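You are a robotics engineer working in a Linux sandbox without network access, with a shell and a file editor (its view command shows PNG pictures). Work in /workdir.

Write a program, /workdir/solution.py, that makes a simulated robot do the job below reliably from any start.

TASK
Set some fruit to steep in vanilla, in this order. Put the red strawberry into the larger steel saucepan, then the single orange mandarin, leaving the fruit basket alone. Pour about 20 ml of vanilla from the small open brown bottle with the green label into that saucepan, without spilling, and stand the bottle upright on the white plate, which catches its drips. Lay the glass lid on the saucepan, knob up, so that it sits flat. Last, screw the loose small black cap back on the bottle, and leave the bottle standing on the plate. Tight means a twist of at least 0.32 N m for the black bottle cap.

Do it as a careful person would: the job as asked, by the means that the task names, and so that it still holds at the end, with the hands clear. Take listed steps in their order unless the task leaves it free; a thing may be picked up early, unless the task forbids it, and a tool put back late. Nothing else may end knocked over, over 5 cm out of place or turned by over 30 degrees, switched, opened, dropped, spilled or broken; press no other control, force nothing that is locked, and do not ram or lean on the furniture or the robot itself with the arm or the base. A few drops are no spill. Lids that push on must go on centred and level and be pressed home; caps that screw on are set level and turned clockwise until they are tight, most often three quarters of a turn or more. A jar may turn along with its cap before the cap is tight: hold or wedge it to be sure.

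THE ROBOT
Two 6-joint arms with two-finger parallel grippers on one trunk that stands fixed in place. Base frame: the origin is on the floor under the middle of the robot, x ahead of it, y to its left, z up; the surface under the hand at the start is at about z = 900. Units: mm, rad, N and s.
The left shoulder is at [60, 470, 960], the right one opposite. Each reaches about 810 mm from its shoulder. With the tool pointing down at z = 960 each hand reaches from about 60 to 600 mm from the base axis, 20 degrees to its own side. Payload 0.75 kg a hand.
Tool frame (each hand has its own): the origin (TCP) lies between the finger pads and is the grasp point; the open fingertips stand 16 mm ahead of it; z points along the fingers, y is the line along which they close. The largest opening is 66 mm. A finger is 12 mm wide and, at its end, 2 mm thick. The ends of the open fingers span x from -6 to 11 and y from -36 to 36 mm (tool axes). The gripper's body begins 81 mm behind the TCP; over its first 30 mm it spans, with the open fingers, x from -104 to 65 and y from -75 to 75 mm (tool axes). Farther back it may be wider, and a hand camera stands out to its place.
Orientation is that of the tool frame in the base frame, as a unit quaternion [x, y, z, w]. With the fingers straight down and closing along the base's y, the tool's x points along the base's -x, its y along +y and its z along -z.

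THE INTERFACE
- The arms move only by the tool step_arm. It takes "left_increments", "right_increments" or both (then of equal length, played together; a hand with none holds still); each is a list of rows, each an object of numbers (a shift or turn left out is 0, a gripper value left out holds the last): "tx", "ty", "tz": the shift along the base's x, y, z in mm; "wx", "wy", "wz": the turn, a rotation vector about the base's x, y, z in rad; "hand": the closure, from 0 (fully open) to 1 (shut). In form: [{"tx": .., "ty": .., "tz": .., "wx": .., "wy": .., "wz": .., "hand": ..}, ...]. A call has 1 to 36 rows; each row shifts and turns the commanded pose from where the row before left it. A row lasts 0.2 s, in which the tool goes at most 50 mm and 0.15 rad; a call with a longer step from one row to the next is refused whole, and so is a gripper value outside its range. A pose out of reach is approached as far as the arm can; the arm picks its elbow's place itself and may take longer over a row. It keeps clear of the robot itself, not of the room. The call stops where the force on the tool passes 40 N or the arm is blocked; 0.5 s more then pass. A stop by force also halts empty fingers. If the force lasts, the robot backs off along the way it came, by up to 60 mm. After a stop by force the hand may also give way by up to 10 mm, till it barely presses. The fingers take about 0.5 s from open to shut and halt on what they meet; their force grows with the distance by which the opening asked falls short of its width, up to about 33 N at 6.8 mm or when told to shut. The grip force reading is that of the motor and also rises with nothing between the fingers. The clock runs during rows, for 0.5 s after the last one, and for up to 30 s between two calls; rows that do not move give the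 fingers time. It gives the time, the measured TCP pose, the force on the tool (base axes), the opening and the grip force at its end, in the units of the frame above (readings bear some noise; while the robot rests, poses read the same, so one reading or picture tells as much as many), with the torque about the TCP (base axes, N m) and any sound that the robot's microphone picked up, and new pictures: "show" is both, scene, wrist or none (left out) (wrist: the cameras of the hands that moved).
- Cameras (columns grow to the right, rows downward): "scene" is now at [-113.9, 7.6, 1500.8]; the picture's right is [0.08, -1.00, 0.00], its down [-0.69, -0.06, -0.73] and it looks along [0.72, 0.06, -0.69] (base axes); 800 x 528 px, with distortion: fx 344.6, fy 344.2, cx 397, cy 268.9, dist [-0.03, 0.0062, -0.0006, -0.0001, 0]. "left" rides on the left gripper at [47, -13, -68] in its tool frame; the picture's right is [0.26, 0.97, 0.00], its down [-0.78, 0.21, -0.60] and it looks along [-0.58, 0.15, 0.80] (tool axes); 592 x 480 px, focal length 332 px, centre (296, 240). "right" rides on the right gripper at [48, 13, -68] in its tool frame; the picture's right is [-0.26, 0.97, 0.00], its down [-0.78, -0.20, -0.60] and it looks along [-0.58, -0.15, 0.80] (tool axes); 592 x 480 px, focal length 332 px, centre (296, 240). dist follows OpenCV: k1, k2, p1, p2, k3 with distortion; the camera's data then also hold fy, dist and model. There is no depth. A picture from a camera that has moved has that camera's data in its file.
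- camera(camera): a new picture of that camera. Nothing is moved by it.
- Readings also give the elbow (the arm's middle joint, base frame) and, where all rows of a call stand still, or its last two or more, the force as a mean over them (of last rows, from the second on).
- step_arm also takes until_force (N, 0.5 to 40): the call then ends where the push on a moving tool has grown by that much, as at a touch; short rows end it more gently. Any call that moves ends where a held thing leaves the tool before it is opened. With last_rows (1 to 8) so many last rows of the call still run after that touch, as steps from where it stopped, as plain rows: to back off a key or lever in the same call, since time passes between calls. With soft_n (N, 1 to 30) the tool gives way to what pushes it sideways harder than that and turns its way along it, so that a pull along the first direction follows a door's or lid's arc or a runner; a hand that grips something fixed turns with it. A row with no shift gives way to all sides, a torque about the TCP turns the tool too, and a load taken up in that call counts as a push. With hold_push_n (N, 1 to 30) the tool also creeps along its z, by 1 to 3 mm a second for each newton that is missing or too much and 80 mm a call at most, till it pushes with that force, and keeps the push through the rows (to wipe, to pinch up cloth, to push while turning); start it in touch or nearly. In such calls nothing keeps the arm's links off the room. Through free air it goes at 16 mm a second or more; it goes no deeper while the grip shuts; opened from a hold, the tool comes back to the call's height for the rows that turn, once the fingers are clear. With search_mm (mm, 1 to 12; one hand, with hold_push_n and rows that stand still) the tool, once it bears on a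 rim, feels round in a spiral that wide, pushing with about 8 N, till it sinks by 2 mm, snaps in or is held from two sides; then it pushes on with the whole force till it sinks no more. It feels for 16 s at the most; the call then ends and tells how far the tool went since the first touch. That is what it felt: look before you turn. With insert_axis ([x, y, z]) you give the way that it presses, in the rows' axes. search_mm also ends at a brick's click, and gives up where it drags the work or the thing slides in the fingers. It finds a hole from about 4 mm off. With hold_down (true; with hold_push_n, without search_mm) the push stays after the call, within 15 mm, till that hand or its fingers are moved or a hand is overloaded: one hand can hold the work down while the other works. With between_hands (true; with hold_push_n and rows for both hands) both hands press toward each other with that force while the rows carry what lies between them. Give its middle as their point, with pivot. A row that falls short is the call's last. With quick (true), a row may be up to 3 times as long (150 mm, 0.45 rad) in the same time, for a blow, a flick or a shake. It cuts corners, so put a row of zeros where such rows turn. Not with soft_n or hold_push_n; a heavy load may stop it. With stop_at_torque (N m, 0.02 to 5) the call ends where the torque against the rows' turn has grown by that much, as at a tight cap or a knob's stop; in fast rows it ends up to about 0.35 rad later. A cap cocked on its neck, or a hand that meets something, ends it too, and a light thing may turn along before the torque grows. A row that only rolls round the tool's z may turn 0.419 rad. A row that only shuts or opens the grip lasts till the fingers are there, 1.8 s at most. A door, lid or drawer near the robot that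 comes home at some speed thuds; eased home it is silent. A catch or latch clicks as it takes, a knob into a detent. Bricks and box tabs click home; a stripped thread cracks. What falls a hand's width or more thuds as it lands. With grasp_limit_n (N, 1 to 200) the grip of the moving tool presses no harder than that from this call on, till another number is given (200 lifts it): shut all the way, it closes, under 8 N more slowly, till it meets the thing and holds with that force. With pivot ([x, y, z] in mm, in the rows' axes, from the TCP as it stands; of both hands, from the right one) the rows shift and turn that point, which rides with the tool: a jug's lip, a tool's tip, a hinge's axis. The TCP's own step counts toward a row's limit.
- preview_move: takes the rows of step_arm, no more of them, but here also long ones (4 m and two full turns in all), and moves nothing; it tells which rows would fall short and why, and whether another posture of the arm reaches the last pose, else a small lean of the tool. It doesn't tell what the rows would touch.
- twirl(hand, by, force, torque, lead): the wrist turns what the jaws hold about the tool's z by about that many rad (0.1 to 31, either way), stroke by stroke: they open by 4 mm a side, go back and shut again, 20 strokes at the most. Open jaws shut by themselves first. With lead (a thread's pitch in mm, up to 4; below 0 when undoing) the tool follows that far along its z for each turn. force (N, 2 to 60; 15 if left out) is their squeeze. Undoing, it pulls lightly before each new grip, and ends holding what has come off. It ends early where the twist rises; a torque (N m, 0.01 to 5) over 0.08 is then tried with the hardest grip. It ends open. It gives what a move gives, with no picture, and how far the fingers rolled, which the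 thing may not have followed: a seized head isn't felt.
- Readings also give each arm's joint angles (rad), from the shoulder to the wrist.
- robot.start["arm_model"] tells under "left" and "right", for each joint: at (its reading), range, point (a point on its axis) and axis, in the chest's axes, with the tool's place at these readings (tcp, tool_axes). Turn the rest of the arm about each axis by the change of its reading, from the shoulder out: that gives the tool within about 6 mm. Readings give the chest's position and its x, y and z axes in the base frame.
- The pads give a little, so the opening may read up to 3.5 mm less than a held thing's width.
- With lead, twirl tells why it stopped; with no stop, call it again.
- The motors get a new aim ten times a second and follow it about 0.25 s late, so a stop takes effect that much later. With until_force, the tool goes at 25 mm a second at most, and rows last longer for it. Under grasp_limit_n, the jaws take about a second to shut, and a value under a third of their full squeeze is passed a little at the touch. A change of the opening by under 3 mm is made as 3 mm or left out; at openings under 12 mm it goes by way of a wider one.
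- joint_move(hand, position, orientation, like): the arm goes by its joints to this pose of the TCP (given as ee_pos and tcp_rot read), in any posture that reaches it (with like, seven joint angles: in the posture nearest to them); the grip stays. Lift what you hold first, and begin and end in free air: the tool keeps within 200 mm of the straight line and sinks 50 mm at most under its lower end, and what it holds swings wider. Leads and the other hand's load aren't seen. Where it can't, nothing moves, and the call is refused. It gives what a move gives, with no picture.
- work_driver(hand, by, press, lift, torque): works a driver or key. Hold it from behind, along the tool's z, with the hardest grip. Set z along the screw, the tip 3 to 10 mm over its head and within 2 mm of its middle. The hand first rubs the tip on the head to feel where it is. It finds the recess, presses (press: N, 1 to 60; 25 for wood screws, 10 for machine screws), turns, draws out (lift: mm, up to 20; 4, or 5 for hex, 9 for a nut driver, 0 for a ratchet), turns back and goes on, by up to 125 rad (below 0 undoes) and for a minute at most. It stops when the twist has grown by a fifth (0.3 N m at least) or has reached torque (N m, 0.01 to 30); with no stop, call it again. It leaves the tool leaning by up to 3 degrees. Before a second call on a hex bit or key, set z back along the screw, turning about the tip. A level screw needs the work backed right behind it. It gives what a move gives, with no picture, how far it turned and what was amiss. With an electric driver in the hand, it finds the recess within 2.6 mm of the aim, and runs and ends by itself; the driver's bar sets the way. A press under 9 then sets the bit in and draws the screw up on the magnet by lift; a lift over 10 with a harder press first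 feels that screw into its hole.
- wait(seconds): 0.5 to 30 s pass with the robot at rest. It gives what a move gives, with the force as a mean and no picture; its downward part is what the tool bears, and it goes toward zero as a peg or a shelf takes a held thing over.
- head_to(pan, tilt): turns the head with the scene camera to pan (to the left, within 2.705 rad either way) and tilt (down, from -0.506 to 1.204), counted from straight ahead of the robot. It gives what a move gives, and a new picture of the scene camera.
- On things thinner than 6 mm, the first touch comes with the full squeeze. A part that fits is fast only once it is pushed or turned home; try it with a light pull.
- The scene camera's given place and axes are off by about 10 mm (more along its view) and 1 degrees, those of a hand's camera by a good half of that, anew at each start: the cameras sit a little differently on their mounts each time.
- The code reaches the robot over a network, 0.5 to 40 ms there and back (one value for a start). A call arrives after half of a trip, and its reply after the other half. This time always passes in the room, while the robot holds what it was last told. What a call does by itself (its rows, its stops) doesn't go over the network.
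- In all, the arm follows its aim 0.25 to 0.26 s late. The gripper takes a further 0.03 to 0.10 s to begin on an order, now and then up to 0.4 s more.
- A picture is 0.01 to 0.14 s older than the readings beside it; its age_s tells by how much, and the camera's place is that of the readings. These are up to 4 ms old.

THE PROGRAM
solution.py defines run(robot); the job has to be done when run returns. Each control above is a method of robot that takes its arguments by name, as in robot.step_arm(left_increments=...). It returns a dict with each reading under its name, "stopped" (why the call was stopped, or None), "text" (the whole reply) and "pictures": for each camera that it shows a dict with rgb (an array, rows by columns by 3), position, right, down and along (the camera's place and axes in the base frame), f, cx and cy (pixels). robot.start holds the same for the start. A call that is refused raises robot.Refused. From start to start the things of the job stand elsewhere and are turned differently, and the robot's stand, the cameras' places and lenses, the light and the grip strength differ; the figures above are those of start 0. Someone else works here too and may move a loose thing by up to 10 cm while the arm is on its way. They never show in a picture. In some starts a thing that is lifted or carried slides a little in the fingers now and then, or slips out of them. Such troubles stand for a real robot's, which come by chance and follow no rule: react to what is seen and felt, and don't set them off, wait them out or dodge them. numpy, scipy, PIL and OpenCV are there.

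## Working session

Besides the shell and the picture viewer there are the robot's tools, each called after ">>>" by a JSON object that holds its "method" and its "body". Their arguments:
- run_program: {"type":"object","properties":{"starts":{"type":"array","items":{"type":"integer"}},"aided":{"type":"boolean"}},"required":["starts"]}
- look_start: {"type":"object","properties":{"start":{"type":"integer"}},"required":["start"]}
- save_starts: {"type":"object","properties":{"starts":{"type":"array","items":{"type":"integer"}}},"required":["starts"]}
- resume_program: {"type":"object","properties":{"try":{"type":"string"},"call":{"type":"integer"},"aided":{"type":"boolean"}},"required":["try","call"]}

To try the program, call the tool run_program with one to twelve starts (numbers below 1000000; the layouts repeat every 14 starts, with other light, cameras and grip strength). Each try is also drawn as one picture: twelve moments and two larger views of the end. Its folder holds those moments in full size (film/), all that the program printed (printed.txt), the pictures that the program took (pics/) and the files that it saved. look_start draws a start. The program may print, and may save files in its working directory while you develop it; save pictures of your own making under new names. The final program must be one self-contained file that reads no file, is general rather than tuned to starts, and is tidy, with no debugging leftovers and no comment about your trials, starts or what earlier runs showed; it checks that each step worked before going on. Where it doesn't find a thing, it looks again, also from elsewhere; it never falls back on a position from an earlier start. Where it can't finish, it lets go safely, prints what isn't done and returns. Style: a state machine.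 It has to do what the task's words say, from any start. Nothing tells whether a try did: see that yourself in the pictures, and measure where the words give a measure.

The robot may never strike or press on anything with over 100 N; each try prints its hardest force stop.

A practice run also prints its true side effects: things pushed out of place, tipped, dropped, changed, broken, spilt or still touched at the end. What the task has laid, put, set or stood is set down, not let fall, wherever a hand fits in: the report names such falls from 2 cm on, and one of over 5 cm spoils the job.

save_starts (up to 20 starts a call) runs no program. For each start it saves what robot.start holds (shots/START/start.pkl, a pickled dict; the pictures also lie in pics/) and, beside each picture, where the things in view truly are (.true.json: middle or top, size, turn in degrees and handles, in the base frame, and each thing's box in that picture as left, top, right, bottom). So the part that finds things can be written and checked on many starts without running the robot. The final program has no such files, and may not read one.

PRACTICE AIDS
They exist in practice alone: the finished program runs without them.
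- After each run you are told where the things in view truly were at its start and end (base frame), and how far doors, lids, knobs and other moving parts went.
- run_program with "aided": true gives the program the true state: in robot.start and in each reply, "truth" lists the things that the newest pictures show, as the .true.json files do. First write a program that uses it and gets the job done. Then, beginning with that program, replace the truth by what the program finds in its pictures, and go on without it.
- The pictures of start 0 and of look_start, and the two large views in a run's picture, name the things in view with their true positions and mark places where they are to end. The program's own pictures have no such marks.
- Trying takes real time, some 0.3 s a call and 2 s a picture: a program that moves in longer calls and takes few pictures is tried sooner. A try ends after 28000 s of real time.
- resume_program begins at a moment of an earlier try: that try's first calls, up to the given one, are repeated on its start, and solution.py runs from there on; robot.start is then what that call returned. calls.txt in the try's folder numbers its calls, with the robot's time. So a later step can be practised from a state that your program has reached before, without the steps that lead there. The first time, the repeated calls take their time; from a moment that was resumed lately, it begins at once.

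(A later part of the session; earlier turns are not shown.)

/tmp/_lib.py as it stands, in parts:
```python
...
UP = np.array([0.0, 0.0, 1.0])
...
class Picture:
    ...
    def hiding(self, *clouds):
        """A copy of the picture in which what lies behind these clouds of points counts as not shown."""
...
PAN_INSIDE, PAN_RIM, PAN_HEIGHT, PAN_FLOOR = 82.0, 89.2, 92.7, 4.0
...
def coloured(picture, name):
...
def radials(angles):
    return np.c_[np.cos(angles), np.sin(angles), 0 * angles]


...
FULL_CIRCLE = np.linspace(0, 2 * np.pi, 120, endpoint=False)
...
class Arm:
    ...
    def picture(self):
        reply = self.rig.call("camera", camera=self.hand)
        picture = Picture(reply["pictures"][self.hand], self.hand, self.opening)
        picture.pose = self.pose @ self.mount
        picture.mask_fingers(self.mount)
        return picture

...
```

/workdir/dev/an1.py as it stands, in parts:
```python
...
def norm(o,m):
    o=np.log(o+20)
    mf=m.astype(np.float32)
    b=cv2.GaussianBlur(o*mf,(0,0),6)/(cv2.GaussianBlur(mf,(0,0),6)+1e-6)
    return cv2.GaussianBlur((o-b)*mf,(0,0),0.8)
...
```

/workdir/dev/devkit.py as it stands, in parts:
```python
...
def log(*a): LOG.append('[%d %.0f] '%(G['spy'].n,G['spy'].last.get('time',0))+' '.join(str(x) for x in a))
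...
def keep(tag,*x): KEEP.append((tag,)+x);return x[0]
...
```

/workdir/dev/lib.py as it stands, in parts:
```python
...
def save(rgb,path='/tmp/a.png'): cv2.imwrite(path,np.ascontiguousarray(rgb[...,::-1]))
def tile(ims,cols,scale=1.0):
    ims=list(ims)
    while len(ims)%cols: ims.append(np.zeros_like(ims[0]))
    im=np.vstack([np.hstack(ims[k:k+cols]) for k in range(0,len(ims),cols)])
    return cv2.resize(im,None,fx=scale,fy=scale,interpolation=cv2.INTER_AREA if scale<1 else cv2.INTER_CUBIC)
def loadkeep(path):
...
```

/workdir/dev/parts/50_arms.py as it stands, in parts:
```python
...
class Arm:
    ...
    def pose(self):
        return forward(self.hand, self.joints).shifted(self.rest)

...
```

```bash
cd /workdir/dev; cat parts/60_job.py
```

```text
# ----------------------------------------------------------------------------------------------
# Skills: looking, travelling, taking and putting
# ----------------------------------------------------------------------------------------------

SAFE_HEIGHT = COUNTER + 100.0      # hands and loads travel above this, over the kitchen's clutter


class Worker:
    def __init__(self, robot):
        self.rig, self.room = Rig(robot), Room()
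        self.arms = self.rig.arms
        self.head_error = np.zeros(6)
        self.stowed = set()     # what lies in the pan or on another thing

    def loads(self):
        return [arm.load for arm in self.arms.values() if arm.load]

    # ---- looking

    def sight(self, name, pictures, within=140):
        """Looks for a thing near its last place, and notes where it is."""
        known = self.room.places.get(name)
        if name == "cap" and "bottle" in self.room.places and "bottle" not in self.loads():
            pictures = [picture.hiding(self.room.places["bottle"] + load_skin("bottle")) for picture in pictures]
        ways = [lambda: self.by_outline(name, pictures, known, within)]
        if name in FRUIT and known is not None:
            ways.insert(0 if self.room.in_pan(known) else 1, lambda: self.by_colour_in_pan(name, pictures))
        place = next((place for place in (way() for way in ways) if place is not None), None)
        note("sight", name, pictures, place)
        if place is not None:
            self.room.update(name, place)
        return place

    def by_outline(self, name, pictures, known, within):
        floors = [COUNTER if known is None else self.room.floor(name, known)]
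        for floor in (COUNTER + PLATE_FLOOR, COUNTER) if name == "cap" else floors:
            place = find(name, pictures, floor, known, within)
            if place is not None and abs(self.room.floor(name, place) - floor) > 1:
                place = find(name, pictures, self.room.floor(name, place), place, 25)
            if place is not None:
                return place
        return None

    def by_colour_in_pan(self, name, pictures):
        """In the pan a fruit may be half hidden; outside it, the steel may mirror it."""
        for picture in pictures:
            for guess in KINDS[name].guesses([picture], COUNTER + PAN_FLOOR):
                if over_pan_wall(self.room.places["pan"], picture.pose.p, guess + GRIPS[name].height * UP):
                    return guess
        return None

    def view(self, arm):
        """A picture of the hand's camera, less what its load and the other arm hide."""
        picture = arm.look().hiding(*self.arms[OTHER[arm.hand]].parts()[:4])
        return picture.hiding((arm.pose @ arm.held).place(load_skin(arm.load))) if arm.load in SMALL else picture

    def head_picture(self):
        picture = Picture(self.rig.call("camera", camera="scene")["pictures"]["scene"])
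        picture.pose = picture.pose.nudged(self.head_error)
        loads = [(arm.pose @ arm.held).place(load_skin(arm.load)) for arm in self.arms.values() if arm.load]
        return picture.hiding(*loads, *(part for arm in self.arms.values() for part in arm.parts()))

    def align_head(self):
        """Finds the scene camera's error from the things whose places are known."""
        picture, points, pixels = self.head_picture(), np.zeros((0, 3)), np.zeros((0, 2))
        for name, place in self.room.places.items():
            seen = find(name, [picture], place[2], place, 60)
            if seen is not None:
                points = np.vstack([points, place + KINDS[name].middle * UP])
                pixels = np.vstack([pixels, picture.project(seen + KINDS[name].middle * UP)])

        def misfit(step):
            gaps = picture.project(points, picture.pose.nudged(step)) - pixels
            return np.r_[gaps.ravel() / 0.5, step / [12, 12, 12, 0.02, 0.02, 0.02]]
        step = least_squares(misfit, np.zeros(6), loss="soft_l1", x_scale="jac").x
        self.head_error = self.head_error + step
        note("head", len(points), step * [1, 1, 1, 57, 57, 57], misfit(step)[:-6] / 2)
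        note("keep", "head", picture)

    def glance(self):
        """Notes where somebody has moved things to, as far as the scene camera shows it."""
        picture, room = self.head_picture(), self.room
        for name, place in room.places.items():
            if name == "cap" or name in self.stowed or name in self.loads():
                continue
            _, support, visible = KINDS[name].fit([picture], Pose(place), sliding(2.5))
            if visible > 0.7 and support < 0.42:
                seen = find(name, [picture], place[2], place, least=support + 0.15)
                if seen is not None and flat_distance(seen, place) > 12:
                    room.update(name, at_height(seen, room.floor(name, seen)))
                note("glance", name, place, seen, support)
        note("keep", "glance", picture)

    def sweep(self, hands, look, z=1130):
        """Pictures of the whole counter: a near row, and a far one with the hand rolled over."""
        pictures = []
        for hand in hands:
            arm, side = self.alone(hand), INWARD[hand]
            for pose in ([polar_pose(hand, side * yaw, 330, z, -0.1) for yaw in (0.25, 0.6, 0.95)]
                         + [polar_pose(hand, side * yaw, 600, z, 0.8, side * 2.95) for yaw in (0.9, 0.6, 0.3)]):
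                self.travel(arm, leaned_out(hand, pose))
                pictures.append(look(arm))
        return pictures

    def seek(self, name, hand=None):
        """Finds a thing anew: from near its last place, from beside that, then all over the counter."""
        known = self.room.places[name]
        free = [hand for hand in HANDS if not self.arms[hand].load]
        hand = hand or min(free, key=lambda hand: flat_distance(known, SHOULDER[hand]))
        arm = self.alone(hand)
        views = [overhead(hand, known), overhead(hand, known, 100, 0.1)]
        if name == "pan" or not self.room.in_pan(known):
            views = [vantage(hand, known), views[0], vantage(hand, known, 0.25), views[1]]
        for pose in views:
            self.travel(arm, pose)
            if self.sight(name, [self.view(arm)]) is not None:
                return self.room.places[name]
        if self.sight(name, self.sweep(free, self.view), within=2000) is None:
            raise Trouble(f"the {name} is nowhere to be seen")
        return self.room.places[name]

    def align(self, arm, name):
        """Corrects the hand's pose and a near thing's place against each other."""
        picture, place = self.view(arm), self.room.places[name]
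        basis = sliding(4)
        if name in FRUIT:
            # Seen from the side, an uneven shape tells little about its distance.
            toward = unit(place - picture.pose.p) * [1, 1, 0]
            basis[:3] -= 0.95 * np.outer(toward, toward @ basis[:3])
        else:
            basis = np.c_[basis, 0.3 * arm.wobble(place)] if picture.located else np.c_[basis / 2, arm.wobble(place)]
        pose, support, visible = kind_on(name, place[2]).fit([picture], Pose(place), basis)
        note("align", arm, name, picture, place, pose, support, visible)
        if support < 0.5 or visible < 0.12:
            raise Trouble(f"the {name} is not where it was")
        if picture.located:
            place = at_height(pose.p, place[2])
            self.room.update(name, place)
        arm.believe(Pose(place) @ pose.inverse() @ arm.pose)
        return place

    def holder(self, name):
        for arm in self.arms.values():
            if arm.load == name:
                return arm
        raise Trouble(f"no hand holds the {name}")

    def still_holds(self, arm):
        return GRIPS[arm.load].fits(arm.opening)

    def feel_hold(self, arm):
        if not self.still_holds(arm):
            raise Trouble(f"the {arm.load} has left the fingers")

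    def check_hold(self, arm):
        """Makes sure that the thing is still in the fingers, and sees how it sits there."""
        self.feel_hold(arm)
        picture, kind, grip = arm.look(), KINDS[arm.load], GRIPS[arm.load]
        if arm.load in FRUIT:
            return
        picture.pose = arm.mount
        down = -UP @ arm.pose.R * [1, 0, 1]
        play = about(np.diag([1.5, 0.6, 1.5, 0.01, grip.swivel, 0.01]), arm.held.place(grip.height * UP), arm.held.p)
        needed = 0.75 if arm.load == "cap" else 0.55
        for guess in [arm.held.shifted(slide * down) for slide in np.arange(0, min(grip.height - 3, 40), 9)]:
            held, support, visible = fit_outline([picture], kind.outline, guess, np.c_[np.r_[3 * down, 0, 0, 0], play],
                                                 kind.slack)
            note("hold", arm, picture, held, support, visible)
            if support > needed and visible > 0.2:
                arm.held = held
            needed = max(needed, support + 0.1, 0.65)
            if support > 0.7:
                break

    # ---- moving

    def rest_pose(self, hand):
        return polar_pose(hand, 0.15 * INWARD[hand], 300, 1160, 0)

    def alone(self, hand):
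        """The arm, once the other one has gone out of its way (if that holds nothing)."""
        other = self.arms[OTHER[hand]]
        if not other.load and np.linalg.norm(other.pose.p - self.rest_pose(other.hand).p) > 40:
            self.travel(other, self.rest_pose(other.hand))
        return self.arms[hand]

    def step_aside(self, arm):
        """Swings a loaded arm to its own side, so that the other one can look."""
        self.alone(arm.hand)
        self.rise(arm)
        self.travel(arm, arm.pose.turned((0.25 * INWARD[arm.hand] - arm.joints[0]) * UP, SHOULDER[arm.hand]))

    def travel(self, arm, goal, speed=None):
        """Swings the arm to the pose; where something is in the way, it first goes straight up."""
        speed = speed or (130 if arm.load else 220)
        rise = self.free_arc(arm, goal) if self.room.places else 0.0
        if rise is None:
            self.rise(arm)
            rise = self.free_arc(arm, goal)
        if rise is None:
            raise Trouble(f"the {arm.hand} arm finds no free way")
        arm.move(arm.arc_to(goal, speed, rise))

    def free_arc(self, arm, goal):
        """The least rise of the shoulder with which the swing to the pose clears everything, or None."""
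        other = cKDTree(self.arms[OTHER[arm.hand]].bulk())

        def margins(q):
            points = arm.bulk(q)
            apart = other.query(points, distance_upper_bound=40)[0].min()
            return np.array([points[:, 2].min(), min(self.room.clearance(points, [arm.load]), apart)])

        def is_free(q):
            pose = forward(arm.hand, q).shifted(arm.rest)
            needed = [margin + flat_distance(pose.p, end) * np.array([0.8, 0.15]) - [15, 3] for end, margin in ends]
            level = arm.load not in ("bottle", "lid") or bottle_tilt(pose, arm.held) < 0.7
            return level and np.all(margins(q) >= np.min(needed + [[SAFE_HEIGHT, 25]], 0))

        ends = [(arm.pose.p, margins(arm.joints)), (goal.p, margins(arm.solve(goal)))]
        return next((rise for rise in (0, 0.07, 0.14, 0.24, 0.36, 0.5)
                     if all(map(is_free, arm.arc_to(goal, 110, rise)))), None)

    def rise(self, arm):
        """Straight up out of whatever the hand is near; an empty one opens a little first."""
        if not arm.load:
            arm.grip(min(arm.opening + 24, MAX_OPENING))
        height = np.clip(SAFE_HEIGHT + 90 - arm.pose.p[2], 0, 110)
        if height > 5:
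            arm.move(arm.through([leaned_out(arm.hand, arm.pose.shifted(share * height * UP), 0.6)
                                  for share in (0.25, 0.5, 0.75, 1)], 60))

    # ---- handling

    def pinch(self, name, stance):
        """Shuts the fingers on a thing that has just been seen, following it if it stands a little elsewhere."""
        arm, grip = self.alone(stance.hand), GRIPS[name]
        if arm.opening < MAX_OPENING - 1.5:
            arm.grip(MAX_OPENING)
        self.travel(arm, stance.back)
        stance = stance.at(self.align(arm, name))
        axis = stance.down.R[:, 2]
        before = leaned_out(arm.hand, stance.down.shifted(-28 * axis))
        arm.line(before, 60)
        arm.settle(before, within=2, along=axis)
        arm.line(leaned_out(arm.hand, stance.down.shifted(-4 * axis)), 45)
        stance = stance.at(self.align(arm, name))
        arm.settle(stance.down, within=grip.precision)
        width = arm.grip(0, grip.force, 7 if grip.force < 8 else 3)
        note("took", arm, name, stance)
        if not grip.fits(width):
            raise Trouble(f"the fingers missed the {name}")
        return stance

    def take(self, name, stance, lift=True):
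        arm, grip, stance = self.arms[stance.hand], GRIPS[name], self.pinch(name, stance)
        seen = arm.pose.inverse() @ Pose(stance.place, rot_z(stance.yaw))
        arm.load, arm.held = name, Pose(seen.p - [0, seen.place(grip.height * UP)[1], 0], seen.R)
        if lift:
            arm.move(arm.through([leaned_out(arm.hand, stance.down.shifted(share * LIFT * UP), 0.6)
                                  for share in (1, 1.75, 2.5)], 40))
        self.check_hold(arm)
        return stance

    def lower(self, arm, stance):
        """Sets the load down at the stance's place and keeps hold of it."""
        self.travel(arm, stance.up)
        self.check_hold(arm)
        stance = stance.at(stance.place, arm.held)
        near = leaned_out(arm.hand, stance.down.shifted(8 * UP))
        arm.line(near, 40)
        arm.settle(near, within=1.8, along=UP)
        arm.line(stance.down.shifted(-2 * UP), 20)
        self.room.places[arm.load] = at_height((arm.pose @ arm.held).p, stance.place[2])
        note("lowered", arm, stance)

    def let_go(self, arm):
        """Opens the fingers and draws them back."""
        arm.load = None
        arm.grip(MAX_OPENING)
        arm.line(leaned_out(arm.hand, arm.pose.shifted(-STANDOFF * arm.pose.R[:, 2]), 0.5), 70)

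    def put(self, arm, stance):
        name = arm.load
        self.lower(arm, stance)
        self.let_go(arm)
        self.align(arm, name)

    def hand_over(self, name, taker, like=0.0):
        """Has the other arm stand a thing where the taker reaches it."""
        giver, room = OTHER[taker], self.room
        grasp = plan_grasp(room, giver, name)
        options = []
        for spot in room.free_spots(name) if grasp else ():
            there = with_thing(room, name, spot)
            if flat_distance(spot, SHOULDER[taker]) > flat_distance(grasp.place, SHOULDER[taker]) - 20:
                continue
            if name == "bottle" and room.on_plate(spot):
                continue
            stance = plan_stance(room, giver, name, spot, grasp.held, forearm_roll(giver, grasp.down))
            if stance is None and name != "bottle":
                stance = plan_grasp(there, giver, name)
                if stance is not None:
                    again = plan_stance(room, giver, name, grasp.place, stance.held)
                    grasp, stance = (again, stance) if again else (grasp, None)
            onward = stance and plan_grasp(there, taker, name, like)
            if onward:
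                options.append((stance.cost + onward.cost + 0.1 * len(options), grasp, stance))
            if len(options) > 5:
                break
        if not options:
            raise Trouble(f"the {name} is out of reach")
        _, grasp, stance = min(options, key=lambda option: option[0])
        self.take(name, grasp)
        self.put(self.arms[giver], stance)
```

```bash
cd /workdir/dev; cat t62.py t65.py e29.py; cat parts/20_pictures.py
```

```text
from lib import *
import json
D={}
def slim(p): return dict(rgb=p.rgb,pose=(p.pose.p,p.pose.R),clear=p.clear,f=p.f,centre=p.centre,K=p.K)
for d in sorted(glob.glob('/workdir/runs/0[234]*/keep.pkl')):
    if int(d.split('/')[3][:3])<28: continue
    K=loadkeep(d)
    dry=[k for k in K if k[0]=='dry'];pour=[k for k in K if k[0]=='pour'];after=[k for k in K if k[0]=='after']
    if len(dry)<3 or not pour or len(pour[0])<5 or not isinstance(pour[0][3],list): continue
    D[d.split('/')[3]]=dict(pan=dry[0][2],dry=[slim(k[1]) for k in dry[-3:]],pour=[(slim(k[1]),k[2],k[3]) for k in pour],after=[slim(k[1]) for k in after])
d='/workdir/runs/048_start29/pics/'
def pic(n):
    j=json.load(open(d+'%d_right.json'%n));j['rgb']=cv2.imread(d+'%d_right.png'%n)[...,::-1];p=Picture(j,'right');p.mask_fingers(NOMINAL_MOUNT['right']);return p
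ns=sorted(int(os.path.basename(f)[:3]) for f in glob.glob(d+'*_right.png'))
for name,drys,lo,hi,aft in(('29a',(192,194,196),197,258,None),('29b',(278,281,283),284,305,311)):
    ps=[pic(n) for n in drys];pan=find('pan',ps[:1]);pan=fit_outline(ps[:1],KINDS['pan'].outline,Pose(pan),np.eye(6)[:,:3]*8)[0].p
    cloud=lambda box:ps[0].pose.p+ps[0].rays(box)*100
    front=[cloud([[0,0],[195,0],[195,60],[130,70],[0,60]]),cloud([[0,50],[130,70],[140,170],[0,150]]),cloud([[155,40],[195,40],[195,80],[155,80]])]
    D[name]=dict(pan=pan,dry=[slim(p) for p in ps],pour=[(slim(pic(n)),77+0.33*i,front) for i,n in enumerate(n for n in ns if lo<=n<=hi)],after=[slim(pic(aft))] if aft else [])
pickle.dump(D,open('/tmp/pours.pkl','wb'));print({k:len(v['pour']) for k,v in D.items()})
from t63 import *
def fruit(p):
    red=cv2.morphologyEx(coloured(p,'red').astype(np.uint8),cv2.MORPH_OPEN,disc(5))
    orange=cv2.morphologyEx(coloured(p,'orange').astype(np.uint8),cv2.MORPH_CLOSE,disc(15))
    return (cv2.dilate(red,disc(11))|cv2.morphologyEx(orange,cv2.MORPH_GRADIENT,disc(7)))>0
for name,v in D.items():
    dry=[P(d) for d in v['dry']];L=Lookout(dry,v['pan']);old=[];new=[];pool=[]
    H=cv2.dilate(np.max([hat(L.lightness(p)) for p in dry],0),disc(7))
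    floor=~L.dry.hiding(v['pan']+PAN_FLOOR*UP+(PAN_INSIDE-2)*radials(FULL_CIRCLE)).clear
    for d,tilt,front in v['pour']:
        p=P(d);old.append(L.stains(p,front));now=L.lightness(p);h=hat(now);m=L.inside&~fruit(p)
        new.append(L.pixel_area*np.sum((h-H)[m]>0.13))
        dd=(L.lightness(dry[-1])-now)[L.inside]
        pool.append((np.sum(dd>0.3)-np.sum(dd<-0.3))/np.sum(floor&L.inside))
    print(name.ljust(11),'before %.0f |'%(max(new[:-9]+[0])),' '.join('%.0f'%n for n in new[-9:]).ljust(45),'| old',' '.join('%.0f'%n for n in old[-5:-1]).ljust(16),'| pool %.2f %.2f'%tuple(pool[-2:]))
def body(job,spy):
    states(job)
    pan=job.room.places['pan']
    arm=job.arms[min(HANDS,key=lambda h:flat_distance(pan,SHOULDER[h]))]
    job.travel(arm,overhead(arm.hand,pan))
    last,calm=None,0
    for i in range(40):
        p=arm.picture();now=np.array([tr('strawberry')[0],tr('mandarin')[0]]);keep('calm',p,pan,now,spy.n)
        if last is not None:
            d=np.linalg.norm(now-last,axis=1);log('CALM',d);calm=calm+1 if d.max()<1.5 else 0
        if calm>=2: break
        last=now;spy.wait(seconds=2.5)
    print('watched',i)
    job.clear_hands()
# ----------------------------------------------------------------------------------------------
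# Pictures, and where the hand cameras sit on the hands
# ----------------------------------------------------------------------------------------------

NOMINAL_MOUNT = {
    hand: Pose([47.7, 12.65 * s, -67.7], Rotation.from_matrix(np.transpose(
        [[-0.2557 * s, 0.9668, 0.0], [-0.7755, -0.2052 * s, -0.5971], [-0.5772, -0.1526 * s, 0.8022]]
    )).as_matrix()) for hand, s in INWARD.items()}

# The three outline edges of a finger that its camera sees: back, inner side and tip (tool frame,
# y counted from the half opening), with the number of points probed on each.
FINGER_EDGES = ((np.array([[9.32, 4.09, 10.5], [14.36, 14.95, -14.5]]), 16),
                (np.array([[-3.17, 0.43, 10.5], [-15.85, 3.95, -24.5]]), 22),
                (np.array([[4.1, -0.03, 15.42], [-1.9, -0.03, 15.08]]), 6))
FINGER_CORNERS = np.array([[8.4, 0, 15.6], [8.4, 2.5, 15.6], [-1.6, 0, 15.1], [-1.6, 2.5, 15.1],
                           [19, 6, -38], [19, 24, -38], [-22, 5, -42], [-22, 26, -42],
                           [28, 6, -50], [28, 27, -50], [-30, 8, -62], [-30, 28, -62]])


def sample(image, uv):
    return map_coordinates(image, [uv[..., 1], uv[..., 0]], order=1, mode="nearest")


class Picture:
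    """An undistorted picture with the pose of its camera."""

    def __init__(self, data, hand=None, opening=MAX_OPENING):
        self.hand, self.opening = hand, opening
        self.f, self.centre = float(data["f"]), np.array([data["cx"], data["cy"]], float)
        self.K = np.array([[self.f, 0, data["cx"]], [0, self.f, data["cy"]], [0, 0, 1.0]])
        self.rgb = np.ascontiguousarray(data["rgb"], np.uint8)
        if "dist" in data:
            lens = self.K.copy()
            lens[1, 1] = data.get("fy", self.f)
            self.rgb = cv2.undistort(self.rgb, lens, np.array(data["dist"], float), None, self.K)
        self.grey = cv2.cvtColor(self.rgb, cv2.COLOR_RGB2GRAY).astype(np.float32)
        axes = np.stack([data["right"], data["down"], data["along"]], 1)
        self.pose = Pose(data["position"], Rotation.from_matrix(axes).as_matrix())
        self.clear = np.ones(self.grey.shape, bool)
        self.located, self.tones = False, {}

    def project(self, points, pose=None):
        seen = (pose or self.pose).local(points)
        return seen[..., :2] / np.maximum(seen[..., 2:], 1e-3) * self.f + self.centre

    def rays(self, uv):
        flat = (np.asarray(uv, float) - self.centre) / self.f
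        return np.concatenate([flat, np.ones_like(flat[..., :1])], -1) @ self.pose.R.T

    def on_level(self, uv, z=COUNTER):
        rays = self.rays(uv)
        return self.pose.p + rays * (z - self.pose.p[2]) / np.minimum(rays[..., 2:], -1e-3)

    def shows(self, uv, border=2):
        """Which pixel positions lie in the picture and are not behind a finger."""
        height, width = self.grey.shape
        inside = np.all((uv >= border) & (uv <= np.array([width, height]) - 1 - border), -1)
        at = np.where(inside[..., None], np.round(uv), 0).astype(int)
        return inside & self.clear[at[..., 1], at[..., 0]]

    def mask_fingers(self, mount):
        mask = np.zeros(self.grey.shape, np.uint8)
        for side in (-1, 1):
            corners = (FINGER_CORNERS + [0, self.opening / 2, 0]) * [1, side, 1]
            uv = np.clip(self.project(corners, mount), -4000, 4000).astype(np.int32)
            for part in (uv[:8], uv[4:]):
                cv2.fillConvexPoly(mask, cv2.convexHull(part), 1)
        self.clear = cv2.dilate(mask, np.ones((7, 7), np.uint8)) == 0

    def hiding(self, *clouds):
        """A copy of the picture in which what lies behind these clouds of points counts as not shown."""
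        mask = np.zeros(self.grey.shape, np.uint8)
        for points in clouds:
            uv = self.project(points[self.pose.local(points)[:, 2] > 10])
            if len(uv):
                cv2.fillConvexPoly(mask, cv2.convexHull(np.clip(uv, -4000, 4000).astype(np.int32)), 1)
        hidden = copy.copy(self)
        hidden.clear = self.clear & (mask == 0)
        return hidden

    def from_above(self, image, z, low, size, pitch):
        """The image as seen on the level z: columns along x, rows along y, from the corner low."""
        level = np.array([[pitch, 0, low[0]], [0, pitch, low[1]], [0, 0, z]], float)
        level[:, 2] -= self.pose.p
        return cv2.warpPerspective(image, self.K @ self.pose.R.T @ level, tuple(int(n) for n in size),
                                   flags=cv2.INTER_LINEAR | cv2.WARP_INVERSE_MAP)


def slopes_across(channels, uv, normals, steps):
    """How steeply the image rises along each normal; of several channels, how steeply it changes."""
    along = normals[:, None, None, ::-1] * [1, -1] * np.array([-1.5, 0, 1.5])[:, None]
    probes = (uv[:, None] + steps[:, None] * normals[:, None])[:, :, None] + along
    slopes = np.array([np.gradient(sample(image, probes).mean(2), steps, axis=1) for image in channels])
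    return slopes[0] if len(channels) == 1 else np.sqrt((slopes**2).mean(0))


def strongest_edges(channels, uv, normals, reach):
    """Along each normal: the offset of the steepest slope, and that slope."""
    steps = np.arange(-reach, reach + 0.01, 0.25)
    slope = slopes_across(channels, uv, normals, steps)
    peak = slope.max(1)
    near = np.abs(steps - steps[slope.argmax(1)][:, None]) < 2
    weight = np.clip(slope - 0.5 * peak[:, None], 0, None) * near
    return (weight * steps).sum(1) / (weight.sum(1) + 1e-9), peak


def calibrate_mount(hand, pictures):
    """The camera's pose in the tool frame, from the outlines of the fingers against the wall."""
    nominal = NOMINAL_MOUNT[hand]
    edges = []
    for picture in pictures:
        smooth = cv2.GaussianBlur(picture.grey, (0, 0), 0.7)
        slopes = np.gradient(cv2.GaussianBlur(np.log(smooth + 25), (0, 0), 3))
        for side in (-1, 1):
            for index, (ends, count) in enumerate(FINGER_EDGES):
                points = np.linspace(*(ends + [0, picture.opening / 2, 0]) * [1, side, 1], count)
                along = unit(np.diff(picture.project(points[[0, -1]], nominal), axis=0)[0])
                normal = np.array([-along[1], along[0]]) * side * (1 if index else -1)
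                rise = np.clip(slopes[1] * normal[0] + slopes[0] * normal[1], -0.05, 0.08)
                edges.append((picture, smooth, rise, points, normal))
    grid = np.mgrid[-16:16.1:1, -16:16.1:1, -16:16.1:2].reshape(3, -1).T
    score = sum(sample(rise, picture.project(points - grid[:, None], nominal)).mean(1)
                for picture, _, rise, points, _ in edges)
    step = np.r_[grid[np.argmax(score)], 0, 0, 0]

    def misfit(x):
        gaps = []
        for picture, ends, found in seen:
            a, b = picture.project(ends, nominal.nudged(x))
            gaps.append((found - a) @ (unit(b - a)[::-1] * [1, -1]))
        return np.r_[np.concatenate(gaps), x[:3] / 25, x[3:] / 0.035]

    for reach in (10, 5, 3):
        seen = []
        for picture, smooth, _, points, normal in edges:
            uv = picture.project(points, nominal.nudged(step))
            offset, slope = strongest_edges([smooth], uv, np.tile(normal, (len(uv), 1)), reach)
            good = (slope > 3) & picture.shows(uv, 8)
            seen.append((picture, points[[0, -1]], (uv + offset[:, None] * normal)[good]))
        step = least_squares(misfit, step, loss="cauchy", f_scale=reach / 6, x_scale="jac").x
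    if np.sum(np.abs(misfit(step)) < 0.7) < 0.7 * sum(len(edge[3]) for edge in edges):
        raise Trouble(f"the {hand} camera does not see its fingers clearly")
    return nominal.nudged(step)
```

```bash
cd /workdir/dev; cat t63.py; cat lib.py; ls -la /tmp/pours.pkl; time python t65.py; grep -n "def disc" -A4 parts/*; grep -n "def coloured" -A16 parts/*
```

```text
from lib import *
D=pickle.load(open('/tmp/pours.pkl','rb'))
def P(d):
    p=Picture.__new__(Picture);p.__dict__.update(d);p.pose=Pose(*d['pose']);p.tones={};p.grey=cv2.cvtColor(p.rgb,cv2.COLOR_RGB2GRAY).astype(np.float32);return p
def disc(n): return cv2.getStructuringElement(cv2.MORPH_ELLIPSE,(n,n))
def edges(p):
    red=cv2.morphologyEx(coloured(p,'red').astype(np.uint8),cv2.MORPH_OPEN,disc(5))
    orange=cv2.morphologyEx(coloured(p,'orange').astype(np.uint8),cv2.MORPH_CLOSE,disc(15))
    return (cv2.dilate(red,disc(17))|cv2.morphologyEx(orange,cv2.MORPH_GRADIENT,disc(11)))>0
def hat(l): return cv2.morphologyEx(l,cv2.MORPH_BLACKHAT,disc(7))
if __name__=='__main__':
  for name,v in D.items():
    dry=[P(d) for d in v['dry']];L=Lookout(dry,v['pan']);old=[];new=[]
    H=np.max([hat(L.lightness(p)) for p in dry],0);H0=np.min([hat(L.lightness(p)) for p in dry],0);E=edges(dry[-1])
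    for d,tilt,front in v['pour']:
        p=P(d);old.append(L.stains(p,front));h=hat(L.lightness(p));m=L.inside&~E&~edges(p)
        come=np.sum((h-cv2.dilate(H,np.ones((3,3))))[m]>0.15);gone=np.sum((H0-cv2.dilate(h,np.ones((3,3))))[m]>0.15)
        new.append((come*L.pixel_area,gone*L.pixel_area))
    print(name.ljust(11),'max before %.0f/%.0f |'%(max(old[:-7]+[0]),max([a-b for a,b in new[:-7]]+[0])),' '.join('%.0f:%.0f-%.0f'%(o,*n) for o,n in list(zip(old,new))[-7:]))
import glob,pickle,time,os
_src=''.join(open(f).read() for f in sorted(glob.glob('/workdir/dev/parts/*.py')))
open('/tmp/_lib.py','w').write(_src)
exec(compile(_src,'/tmp/_lib.py','exec'))
def note(*a): pass
np.set_printoptions(precision=2,suppress=True,linewidth=200)
def save(rgb,path='/tmp/a.png'): cv2.imwrite(path,np.ascontiguousarray(rgb[...,::-1]))
def tile(ims,cols,scale=1.0):
    ims=list(ims)
    while len(ims)%cols: ims.append(np.zeros_like(ims[0]))
    im=np.vstack([np.hstack(ims[k:k+cols]) for k in range(0,len(ims),cols)])
    return cv2.resize(im,None,fx=scale,fy=scale,interpolation=cv2.INTER_AREA if scale<1 else cv2.INTER_CUBIC)
def loadkeep(path):
    out=[]
    for k in pickle.load(open(path,'rb')):
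        row=[]
        for x in k:
            if isinstance(x,dict) and 'rgb' in x and 'pose' in x:
                p=Picture.__new__(Picture);p.__dict__.update(x);p.pose=Pose(*x['pose']);p.tones={};p.grey=cv2.cvtColor(p.rgb,cv2.COLOR_RGB2GRAY).astype(np.float32);p.clear=np.unpackbits(x['clear'])[:p.grey.size].reshape(p.grey.shape)>0;x=p
            elif isinstance(x,tuple) and len(x)==2 and getattr(x[1],'shape',0)==(3,3): x=Pose(*x)
            row.append(x)
        out.append(row)
    return out
TN={'pan':'saucepan','plate':'side plate','lid':'saucepan lid','strawberry':'strawberry','mandarin':'mandarin','bottle':'vanilla extract bottle','cap':'black bottle cap'}
def overlay(p,outline,pose,r,size=260,z=25,img=None,gamma=0.7):
    c=pose.place([0,0,z]);uv=p.project(c);k=size/2/(r*p.f/max(p.pose.local(c)[2],30))
    M=np.array([[k,0,size/2-k*uv[0]],[0,k,size/2-k*uv[1]]])
    im=cv2.warpAffine(p.rgb if img is None else img,M,(size,size),flags=cv2.INTER_CUBIC);im=(255*(im/255.)**gamma).astype(np.uint8)
    for n,pts,_,_ in outline(pose.local(p.pose.p)):
        for q in p.project(pose.place(pts))*k+M[:,2]:
            if np.all(np.abs(q)<2000): cv2.circle(im,tuple(int(round(v)) for v in q),1,(255,0,255),-1)
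    return im
def tonergb(p,n): return np.repeat(np.clip(tone(p,n)*100+60,0,255).astype(np.uint8)[...,None],3,2)
-rw-r--r-- 1 agent agent 777180231 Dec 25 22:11 /tmp/pours.pkl
036_start0  before 2 | 0 2 0 11 14 18 27 387 764                     | old 73 76 91 334     | pool -0.00 0.74
036_start7  before 7 | 0 3 1 0 9 47 110 302 1153                     | old 3 37 79 208      | pool 0.01 0.54
036_start8  before 0 | 0 0 0 0 0 62 120 284 974                      | old 0 27 86 271      | pool 0.01 0.34
036_start9  before 3 | 0 0 0 3 0 0 42 200 1043                       | old 0 1 35 268       | pool 0.04 0.38
038_start10 before 5 | 0 0 4 1 0 1 0 178 302                         | old 1 1 4 141        | pool 0.01 0.02
038_start12 before 5 | 5 2 4 9 15 105 205 204 372                    | old 0 59 118 183     | pool -0.00 0.13
038_start3  before 2 | 0 2 0 0 1 0 2 148 281                         | old 0 0 7 92         | pool 0.01 0.02
038_start31 before 9 | 0 0 0 0 0 0 52 118 454                        | old 0 0 35 97        | pool 0.02 0.02
038_start8  before 1 | 0 0 1 0 0 8 76 258 459                        | old 0 0 35 169       | pool 0.01 0.02
042_start17 before 1 | 0 1 1 1 3 39 75 283 824                       | old 3 36 57 638      | pool 0.06 0.13
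042_start24 before 3 | 0 0 0 0 1 0 204 371 1640                      | old 0 0 100 247      | pool 0.01 0.34
042_start25 before 4 | 0 1 3 3 0 0 0 292 1423                        | old 0 0 0 215        | pool 0.01 0.35
042_start26 before 6 | 0 0 0 0 0 9 183 389 1138                      | old 2 2 153 300      | pool 0.01 0.37
045_start17 before 6 | 6 4 9 6 12 25 34 192 738                      | old 46 49 19 251     | pool 0.02 -0.03
045_start27 before 0 | 0 0 0 0 0 0 129 348 705                       | old 62 50 131 301    | pool 0.03 0.70
045_start30 before 5 | 2 0 0 0 0 20 18 5 446                         | old 0 23 48 605      | pool 0.13 0.09
045_start32 before 3 | 10 34 86 83 75 72 71 121 1558                 | old 44 44 63 475     | pool 0.03 0.41
048_start28 before 16 | 14 16 14 11 19 33 61 137 502                  | old 112 146 176 553  | pool -0.03 0.29
048_start33 before 1 | 0 1 0 0 0 2 1 202 1777                        | old 14 14 15 222     | pool 0.02 0.35
048_start34 before 33 | 7 1 1 14 27 64 171 404 652                    | old 74 162 171 361   | pool -0.02 0.49
048_start36 before 5 | 2 0 31 40 38 96 204 404 1333                  | old 34 63 117 253    | pool 0.01 0.30
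29a         before 6 | 0 0 0 0 0 0 0 0 315                           | old 30 23 26 47      | pool 0.03 0.02
29b         before 0 | 0 0 0 1 1 0 7 9 183                           | old 1 3 3 348        | pool 0.05 0.56
parts/40_things.py:35:def coloured(picture, name):
parts/40_things.py-36-    r, g, b = cv2.split(cv2.GaussianBlur(picture.rgb.astype(np.float32), (0, 0), 1.5))
parts/40_things.py-37-    if name == "red":
parts/40_things.py-38-        return (r > 1.55 * g + 6) & (r > 1.55 * b + 6) & (g - b < 0.2 * (r - b))
parts/40_things.py-39-    if name == "orange":
parts/40_things.py-40-        return (r > 1.6 * b + 30) & (g - b > 0.2 * (r - b)) & (g - b < 0.75 * (r - b))
parts/40_things.py-41-    return (g > 1.15 * r + 4) & (b > 1.05 * r + 2) & (b < 1.1 * g)
parts/40_things.py-42-
parts/40_things.py-43-
parts/40_things.py-44-# An outline is a list of edges: the tone that is high inside, and points with their tangents and
parts/40_things.py-45-# outward directions.
parts/40_things.py-46-
parts/40_things.py-47-def radials(angles):
parts/40_things.py-48-    return np.c_[np.cos(angles), np.sin(angles), 0 * angles]
parts/40_things.py-49-
parts/40_things.py-50-
parts/40_things.py-51-def arc(name, radius, z, angles, outward=None):
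real	0m11.253s
user	0m10.110s
sys	0m1.096s
```

```bash
cd /workdir/dev; cat > t67.py <<'E'
from lib import *
ims=[]
for s in (28,33,34,36):
    K=[k for k in loadkeep('/workdir/runs/048_start%d/keep.pkl'%s) if k[0]=='calm']
    ims.append(K[0][1].rgb)
    for a,b in zip(K,K[1:]):
        p,q=a[1],b[1];pan=a[2]
        inside=p.clear&~p.hiding(pan+PAN_HEIGHT*UP+(PAN_INSIDE-6)*radials(FULL_CIRCLE)).clear
        f=lambda p:np.log(cv2.GaussianBlur(p.rgb.astype(np.float32),(0,0),1.5)+12)
        d=np.abs(f(p)-f(q)).max(2)
        ar=(np.linalg.norm(p.pose.p-pan)/p.f)**2
        print(s,np.linalg.norm(a[3]-b[3],axis=1),[round(ar*np.sum(d[inside]>t)) for t in (0.05,0.1,0.15,0.2)],round(ar*inside.sum()),ar)
save(tile(ims,2,0.8))
E
python t67.py; grep -n "def overhead" -A12 parts/*; grep -n "def picture" -A22 parts/50_arms.py
```

```text
28 [0. 0.] [16124, 6855, 3815, 2184] 32943 1.1136223662035498
28 [0. 0.] [28404, 10017, 3468, 1827] 32943 1.1136223662035498
33 [0. 0.] [14018, 5485, 2850, 1396] 32196 1.1934001766380868
33 [0. 0.] [16773, 6117, 3410, 1856] 32196 1.1934001766380868
34 [0. 0.] [14387, 5134, 2598, 1368] 32121 1.0472831301719043
34 [0. 0.] [28867, 7031, 2229, 862] 32121 1.0472831301719043
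36 [0. 0.] [6482, 2527, 1000, 296] 30428 1.115614989784944
36 [0. 0.] [19616, 2596, 600, 139] 30428 1.115614989784944
parts/55_plans.py:262:def overhead(hand, target, short=45.0, side=0.0):
parts/55_plans.py-263-    """A pose with the hand rolled over, from which its camera looks steeply down on a place."""
parts/55_plans.py-264-    radius = min(flat_distance(target, SHOULDER[hand]) - short, 690)
parts/55_plans.py-265-    pose = polar_pose(hand, bearing(hand, target) + side, radius, 1165, 0.8, 2.9 * INWARD[hand])
parts/55_plans.py-266-    return leaned_out(hand, pose, 0.6)
parts/55_plans.py-267-
parts/55_plans.py-268-
parts/55_plans.py-269-def unblocked(eye, points, blockers):
parts/55_plans.py-270-    return cKDTree(unit(blockers - eye)).query(unit(points - eye), distance_upper_bound=0.1)[0] > 0.07
parts/55_plans.py-271-
parts/55_plans.py-272-
parts/55_plans.py-273-def over_pan_wall(pan, eye, points):
parts/55_plans.py-274-    """Which points lie in the pan and are seen through its opening."""
91:    def picture(self):
92-        reply = self.rig.call("camera", camera=self.hand)
93-        picture = Picture(reply["pictures"][self.hand], self.hand, self.opening)
94-        picture.pose = self.pose @ self.mount
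95-        picture.mask_fingers(self.mount)
96-        return picture
97-
98-    def look(self):
99-        """A picture whose pose, and the arm's with it, is corrected on the counter's speckles."""
100-        picture = self.picture()
101-        self.rig.map.locate(picture)
102-        if picture.located:
103-            self.believe(picture.pose @ self.mount.inverse())
104-        return picture
105-
106-    def believe(self, pose):
107-        weight = 1 / np.array([0.7, 0.7, 0.7, 0.001, 0.001, 0.001])
108-        for _ in range(2):
109-            J = jacobian(self.hand, self.joints) * weight[:, None]
110-            error = forward(self.hand, self.joints).step_to(pose) * weight
111-            self.offset = self.offset + np.linalg.solve(J.T @ J + np.diag(OFFSET_SPREAD**-2), J.T @ error)
112-        self.rest = pose.p - forward(self.hand, self.joints).p
113-
```

View /tmp/a.png

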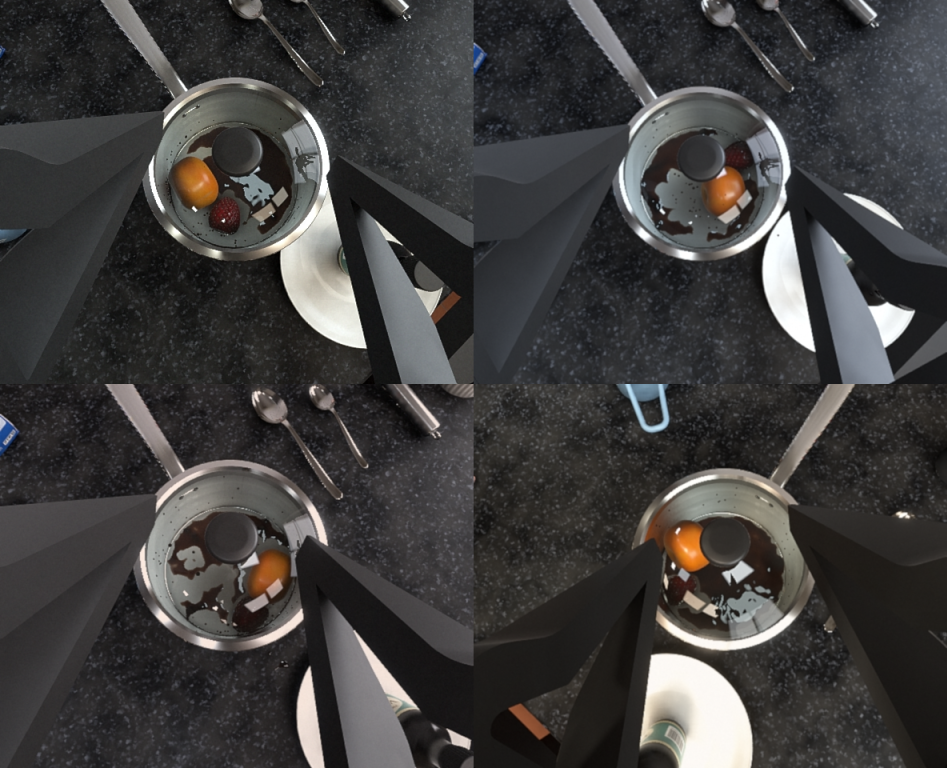

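```bash
cd /workdir/dev; cat > t67.py <<'E'
from lib import *
ims=[]
for s in (28,33,34,36):
    K=[k for k in loadkeep('/workdir/runs/048_start%d/keep.pkl'%s) if k[0]=='calm']
    for a,b in zip(K,K[1:]):
        p,q=a[1],b[1];pan=a[2]
        f=lambda p:np.log(cv2.GaussianBlur(p.rgb.astype(np.float32),(0,0),1.5)+12)
        d=(f(p)-f(q));ims.append(np.clip(128+d*400,0,255).astype(np.uint8)[80:380,150:450])
        print(s,p.pose.p-q.pose.p,np.median(d),cv2.phaseCorrelate(p.grey,q.grey)[0])
save(tile(ims,4,0.8))
E
python t67.py
```

```text
28 [0. 0. 0.] -0.03125894 (-0.49341311753039463, 1.1890413905377102)
28 [0. 0. 0.] 0.07460427 (-0.3491128012753961, 0.864981950323596)
33 [0. 0. 0.] 0.03590107 (-0.35722239578313975, 1.0746100830602643)
33 [0. 0. 0.] -0.04463625 (-0.253660728988109, 1.2415665773445141)
34 [0. 0. 0.] 0.036969185 (-0.4598803782000118, 0.9361644226732722)
34 [0. 0. 0.] -0.07768643 (-0.31610795990326324, 0.5833062906521604)
36 [0. 0. 0.] -0.01061368 (0.293878225711353, 0.5846673705181331)
36 [0. 0. 0.] -0.051772594 (0.19405933386468632, 0.3633333765955342)
```

View /tmp/a.png

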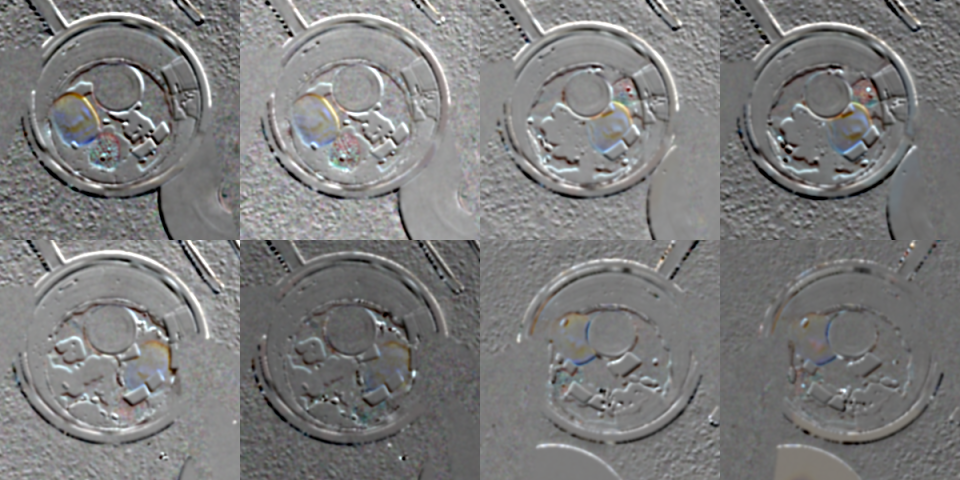

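```bash
cd /workdir/dev; cat > parts/57_gauge.py <<'E'


# ----------------------------------------------------------------------------------------------
# Measuring the vanilla: from its first drops on, the bottle gives an even amount for each degree
# ----------------------------------------------------------------------------------------------

WANTED_ML = 20.0
ML_PER_DEGREE = 4.5
DRY_TILT, LAST_TILT, TILT_STEP = 77.0, 100.0, 0.4     # degrees
FIRST_SPECKS, FIRST_ML = 50.0, 3.3    # when so many square mm are speckled, so much is on its way
SURE_SPECKS, WET_SPECKS = 170.0, 260.0
CALM_AREA = 15.0                      # square mm that may change while all lies still


def disc(size):
    return cv2.getStructuringElement(cv2.MORPH_ELLIPSE, (size, size))


def lightness(picture):
    return np.log(cv2.GaussianBlur(picture.grey, (0, 0), 0.7) + 12)


class Lookout:
    """Compares the pictures that a resting camera takes of the pan's inside with its first ones."""

    def __init__(self, pictures, pan):
        self.first = pictures[0]
        opening = pan + PAN_HEIGHT * UP + (PAN_INSIDE - 6) * radials(FULL_CIRCLE)
        self.inside = self.first.clear & ~self.first.hiding(opening).clear
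        self.pixel_area = (np.linalg.norm(self.first.pose.p - pan) / self.first.f) ** 2
        self.old_spots = cv2.dilate(np.max([self.spots(picture) for picture in pictures], 0), disc(7))

    @staticmethod
    def spots(picture):
        """How much darker each small spot is than its surroundings."""
        return cv2.morphologyEx(lightness(picture), cv2.MORPH_BLACKHAT, disc(7))

    def specks(self, picture, in_front):
        """The area of the new drops, beside the fruit's own markings and what the clouds of points hide."""
        self.inside &= cv2.erode(self.first.hiding(*in_front).clear.astype(np.uint8), np.ones((15, 15))) > 0
        red = cv2.morphologyEx(coloured(picture, "red").astype(np.uint8), cv2.MORPH_OPEN, disc(5))
        orange = cv2.morphologyEx(coloured(picture, "orange").astype(np.uint8), cv2.MORPH_CLOSE, disc(15))
        fruit = cv2.dilate(red, disc(11)) | cv2.morphologyEx(orange, cv2.MORPH_GRADIENT, disc(7))
        return self.pixel_area * np.sum((self.spots(picture) - self.old_spots)[self.inside & (fruit == 0)] > 0.13)

    def change(self, picture):
        """The area that has changed by more than the camera's creep and flicker account for."""
        before, now = lightness(self.first), lightness(picture)
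        now -= np.median((now - before)[self.inside])
        beyond = np.maximum(cv2.erode(before, disc(7)) - now, now - cv2.dilate(before, disc(7)))
        return self.pixel_area * np.sum(beyond[self.inside] > 0.15)
E
cat > t67.py <<'E'
from lib import *
for s in (28,33,34,36):
    KK=loadkeep('/workdir/runs/048_start%d/keep.pkl'%s);K=[k for k in KK if k[0]=='calm']
    print(s,[round(Lookout([a[1]],a[2]).change(b[1])) for a,b in ((K[0],K[1]),(K[1],K[2]),(K[0],K[2]))])
    dry=[k for k in KK if k[0]=='dry'];P=[k for k in KK if k[0]=='pour']
    o=[]
    for a,b in zip(P[::2],P[2::2]):
        L=Lookout([a[1]],dry[0][2]);L.specks(a[1],a[3]);L.specks(b[1],b[3]);o.append(round(L.change(b[1])))
    print('   ',o)
E
python t67.py; grep -n "CALM\|FRUIT" ../runs/048_start28/log.txt | head -30
```

```text
28 [13, 12, 22]
    [9, 14, 3, 0, 9, 3, 3, 6, 0, 0, 3, 15, 0, 6, 14, 0, 3, 9, 47, 4860]
33 [16, 6, 20]
    [0, 1, 0, 4, 0, 1, 1, 17, 0, 1, 248]
34 [20, 7, 29]
    [8, 4, 10, 7, 1, 18, 1, 0, 43, 91, 363]
36 [4, 0, 2]
    [9, 7, 4, 1, 10, 10, 2, 7, 2, 18, 1, 63, 137, 490]
196:[256 328] FRUIT strawberry [613.0, 22.0, 922.0] 94 -150.0 real/sim 10.1
197:[256 328] FRUIT mandarin [559.0, 29.0, 928.0] 2 -145.0 real/sim 10.1
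199:[261 342] FRUIT strawberry [629.0, 66.0, 920.0] 115 -113.0 real/sim 9.8
200:[261 342] FRUIT mandarin [542.0, 86.0, 928.0] 0 -126.0 real/sim 9.8
205:[266 350] FRUIT strawberry [589.0, 20.0, 924.0] 105 -98.0 real/sim 9.5
206:[266 350] FRUIT mandarin [546.0, 73.0, 929.0] 1 -161.0 real/sim 9.5
216:[273 362] FRUIT strawberry [540.0, 1.0, 922.0] 97 -91.0 real/sim 10.3
217:[273 362] FRUIT mandarin [542.0, 82.0, 929.0] 1 -180.0 real/sim 10.3
221:[279 370] FRUIT strawberry [621.0, 44.0, 922.0] 96 -125.0 real/sim 7.6
222:[279 370] FRUIT mandarin [563.0, 79.0, 935.0] 91 -126.0 real/sim 7.6
229:[287 379] FRUIT strawberry [527.0, 12.0, 922.0] 90 128.0 real/sim 0.0
230:[287 379] FRUIT mandarin [562.0, 94.0, 934.0] 94 -124.0 real/sim 0.0
233:[291 389] FRUIT strawberry [571.0, 32.0, 923.0] 84 89.0 real/sim 5.9
234:[291 389] FRUIT mandarin [574.0, 94.0, 934.0] 94 -133.0 real/sim 5.9
238:[300 401] FRUIT strawberry [543.0, 6.0, 921.0] 96 38.0 real/sim 7.7
239:[300 401] FRUIT mandarin [576.0, 94.0, 934.0] 94 -139.0 real/sim 7.7
244:[306 409] FRUIT strawberry [552.0, 43.0, 923.0] 118 92.0 real/sim 6.1
245:[306 409] FRUIT mandarin [569.0, 93.0, 935.0] 91 -155.0 real/sim 6.1
248:[309 421] FRUIT strawberry [521.0, 73.0, 921.0] 105 180.0 real/sim 5.7
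249:[309 421] FRUIT mandarin [576.0, 96.0, 934.0] 94 -162.0 real/sim 5.7
256:[312 430] FRUIT mandarin [584.0, 95.0, 935.0] 96 -166.0 real/sim 5.7
261:[319 441] FRUIT mandarin [587.0, 89.0, 934.0] 94 -176.0 real/sim 0.0
265:[322 450] FRUIT mandarin [596.0, 88.0, 935.0] 90 173.0 real/sim 0.0
270:[327 463] FRUIT mandarin [596.0, 88.0, 935.0] 90 173.0 real/sim 3.2
275:[335 472] FRUIT mandarin [596.0, 88.0, 935.0] 90 174.0 real/sim 0.0
281:[339 485] FRUIT mandarin [596.0, 88.0, 935.0] 90 174.0 real/sim 1.8
284:[346 494] FRUIT mandarin [596.0, 88.0, 935.0] 90 174.0 real/sim 2.4
287:[353 504] FRUIT mandarin [596.0, 88.0, 935.0] 90 174.0 real/sim 2.5
290:[360 512] FRUIT mandarin [596.0, 88.0, 935.0] 90 174.0 real/sim 1.9
293:[365 522] FRUIT mandarin [596.0, 88.0, 935.0] 90 174.0 real/sim 1.6
```

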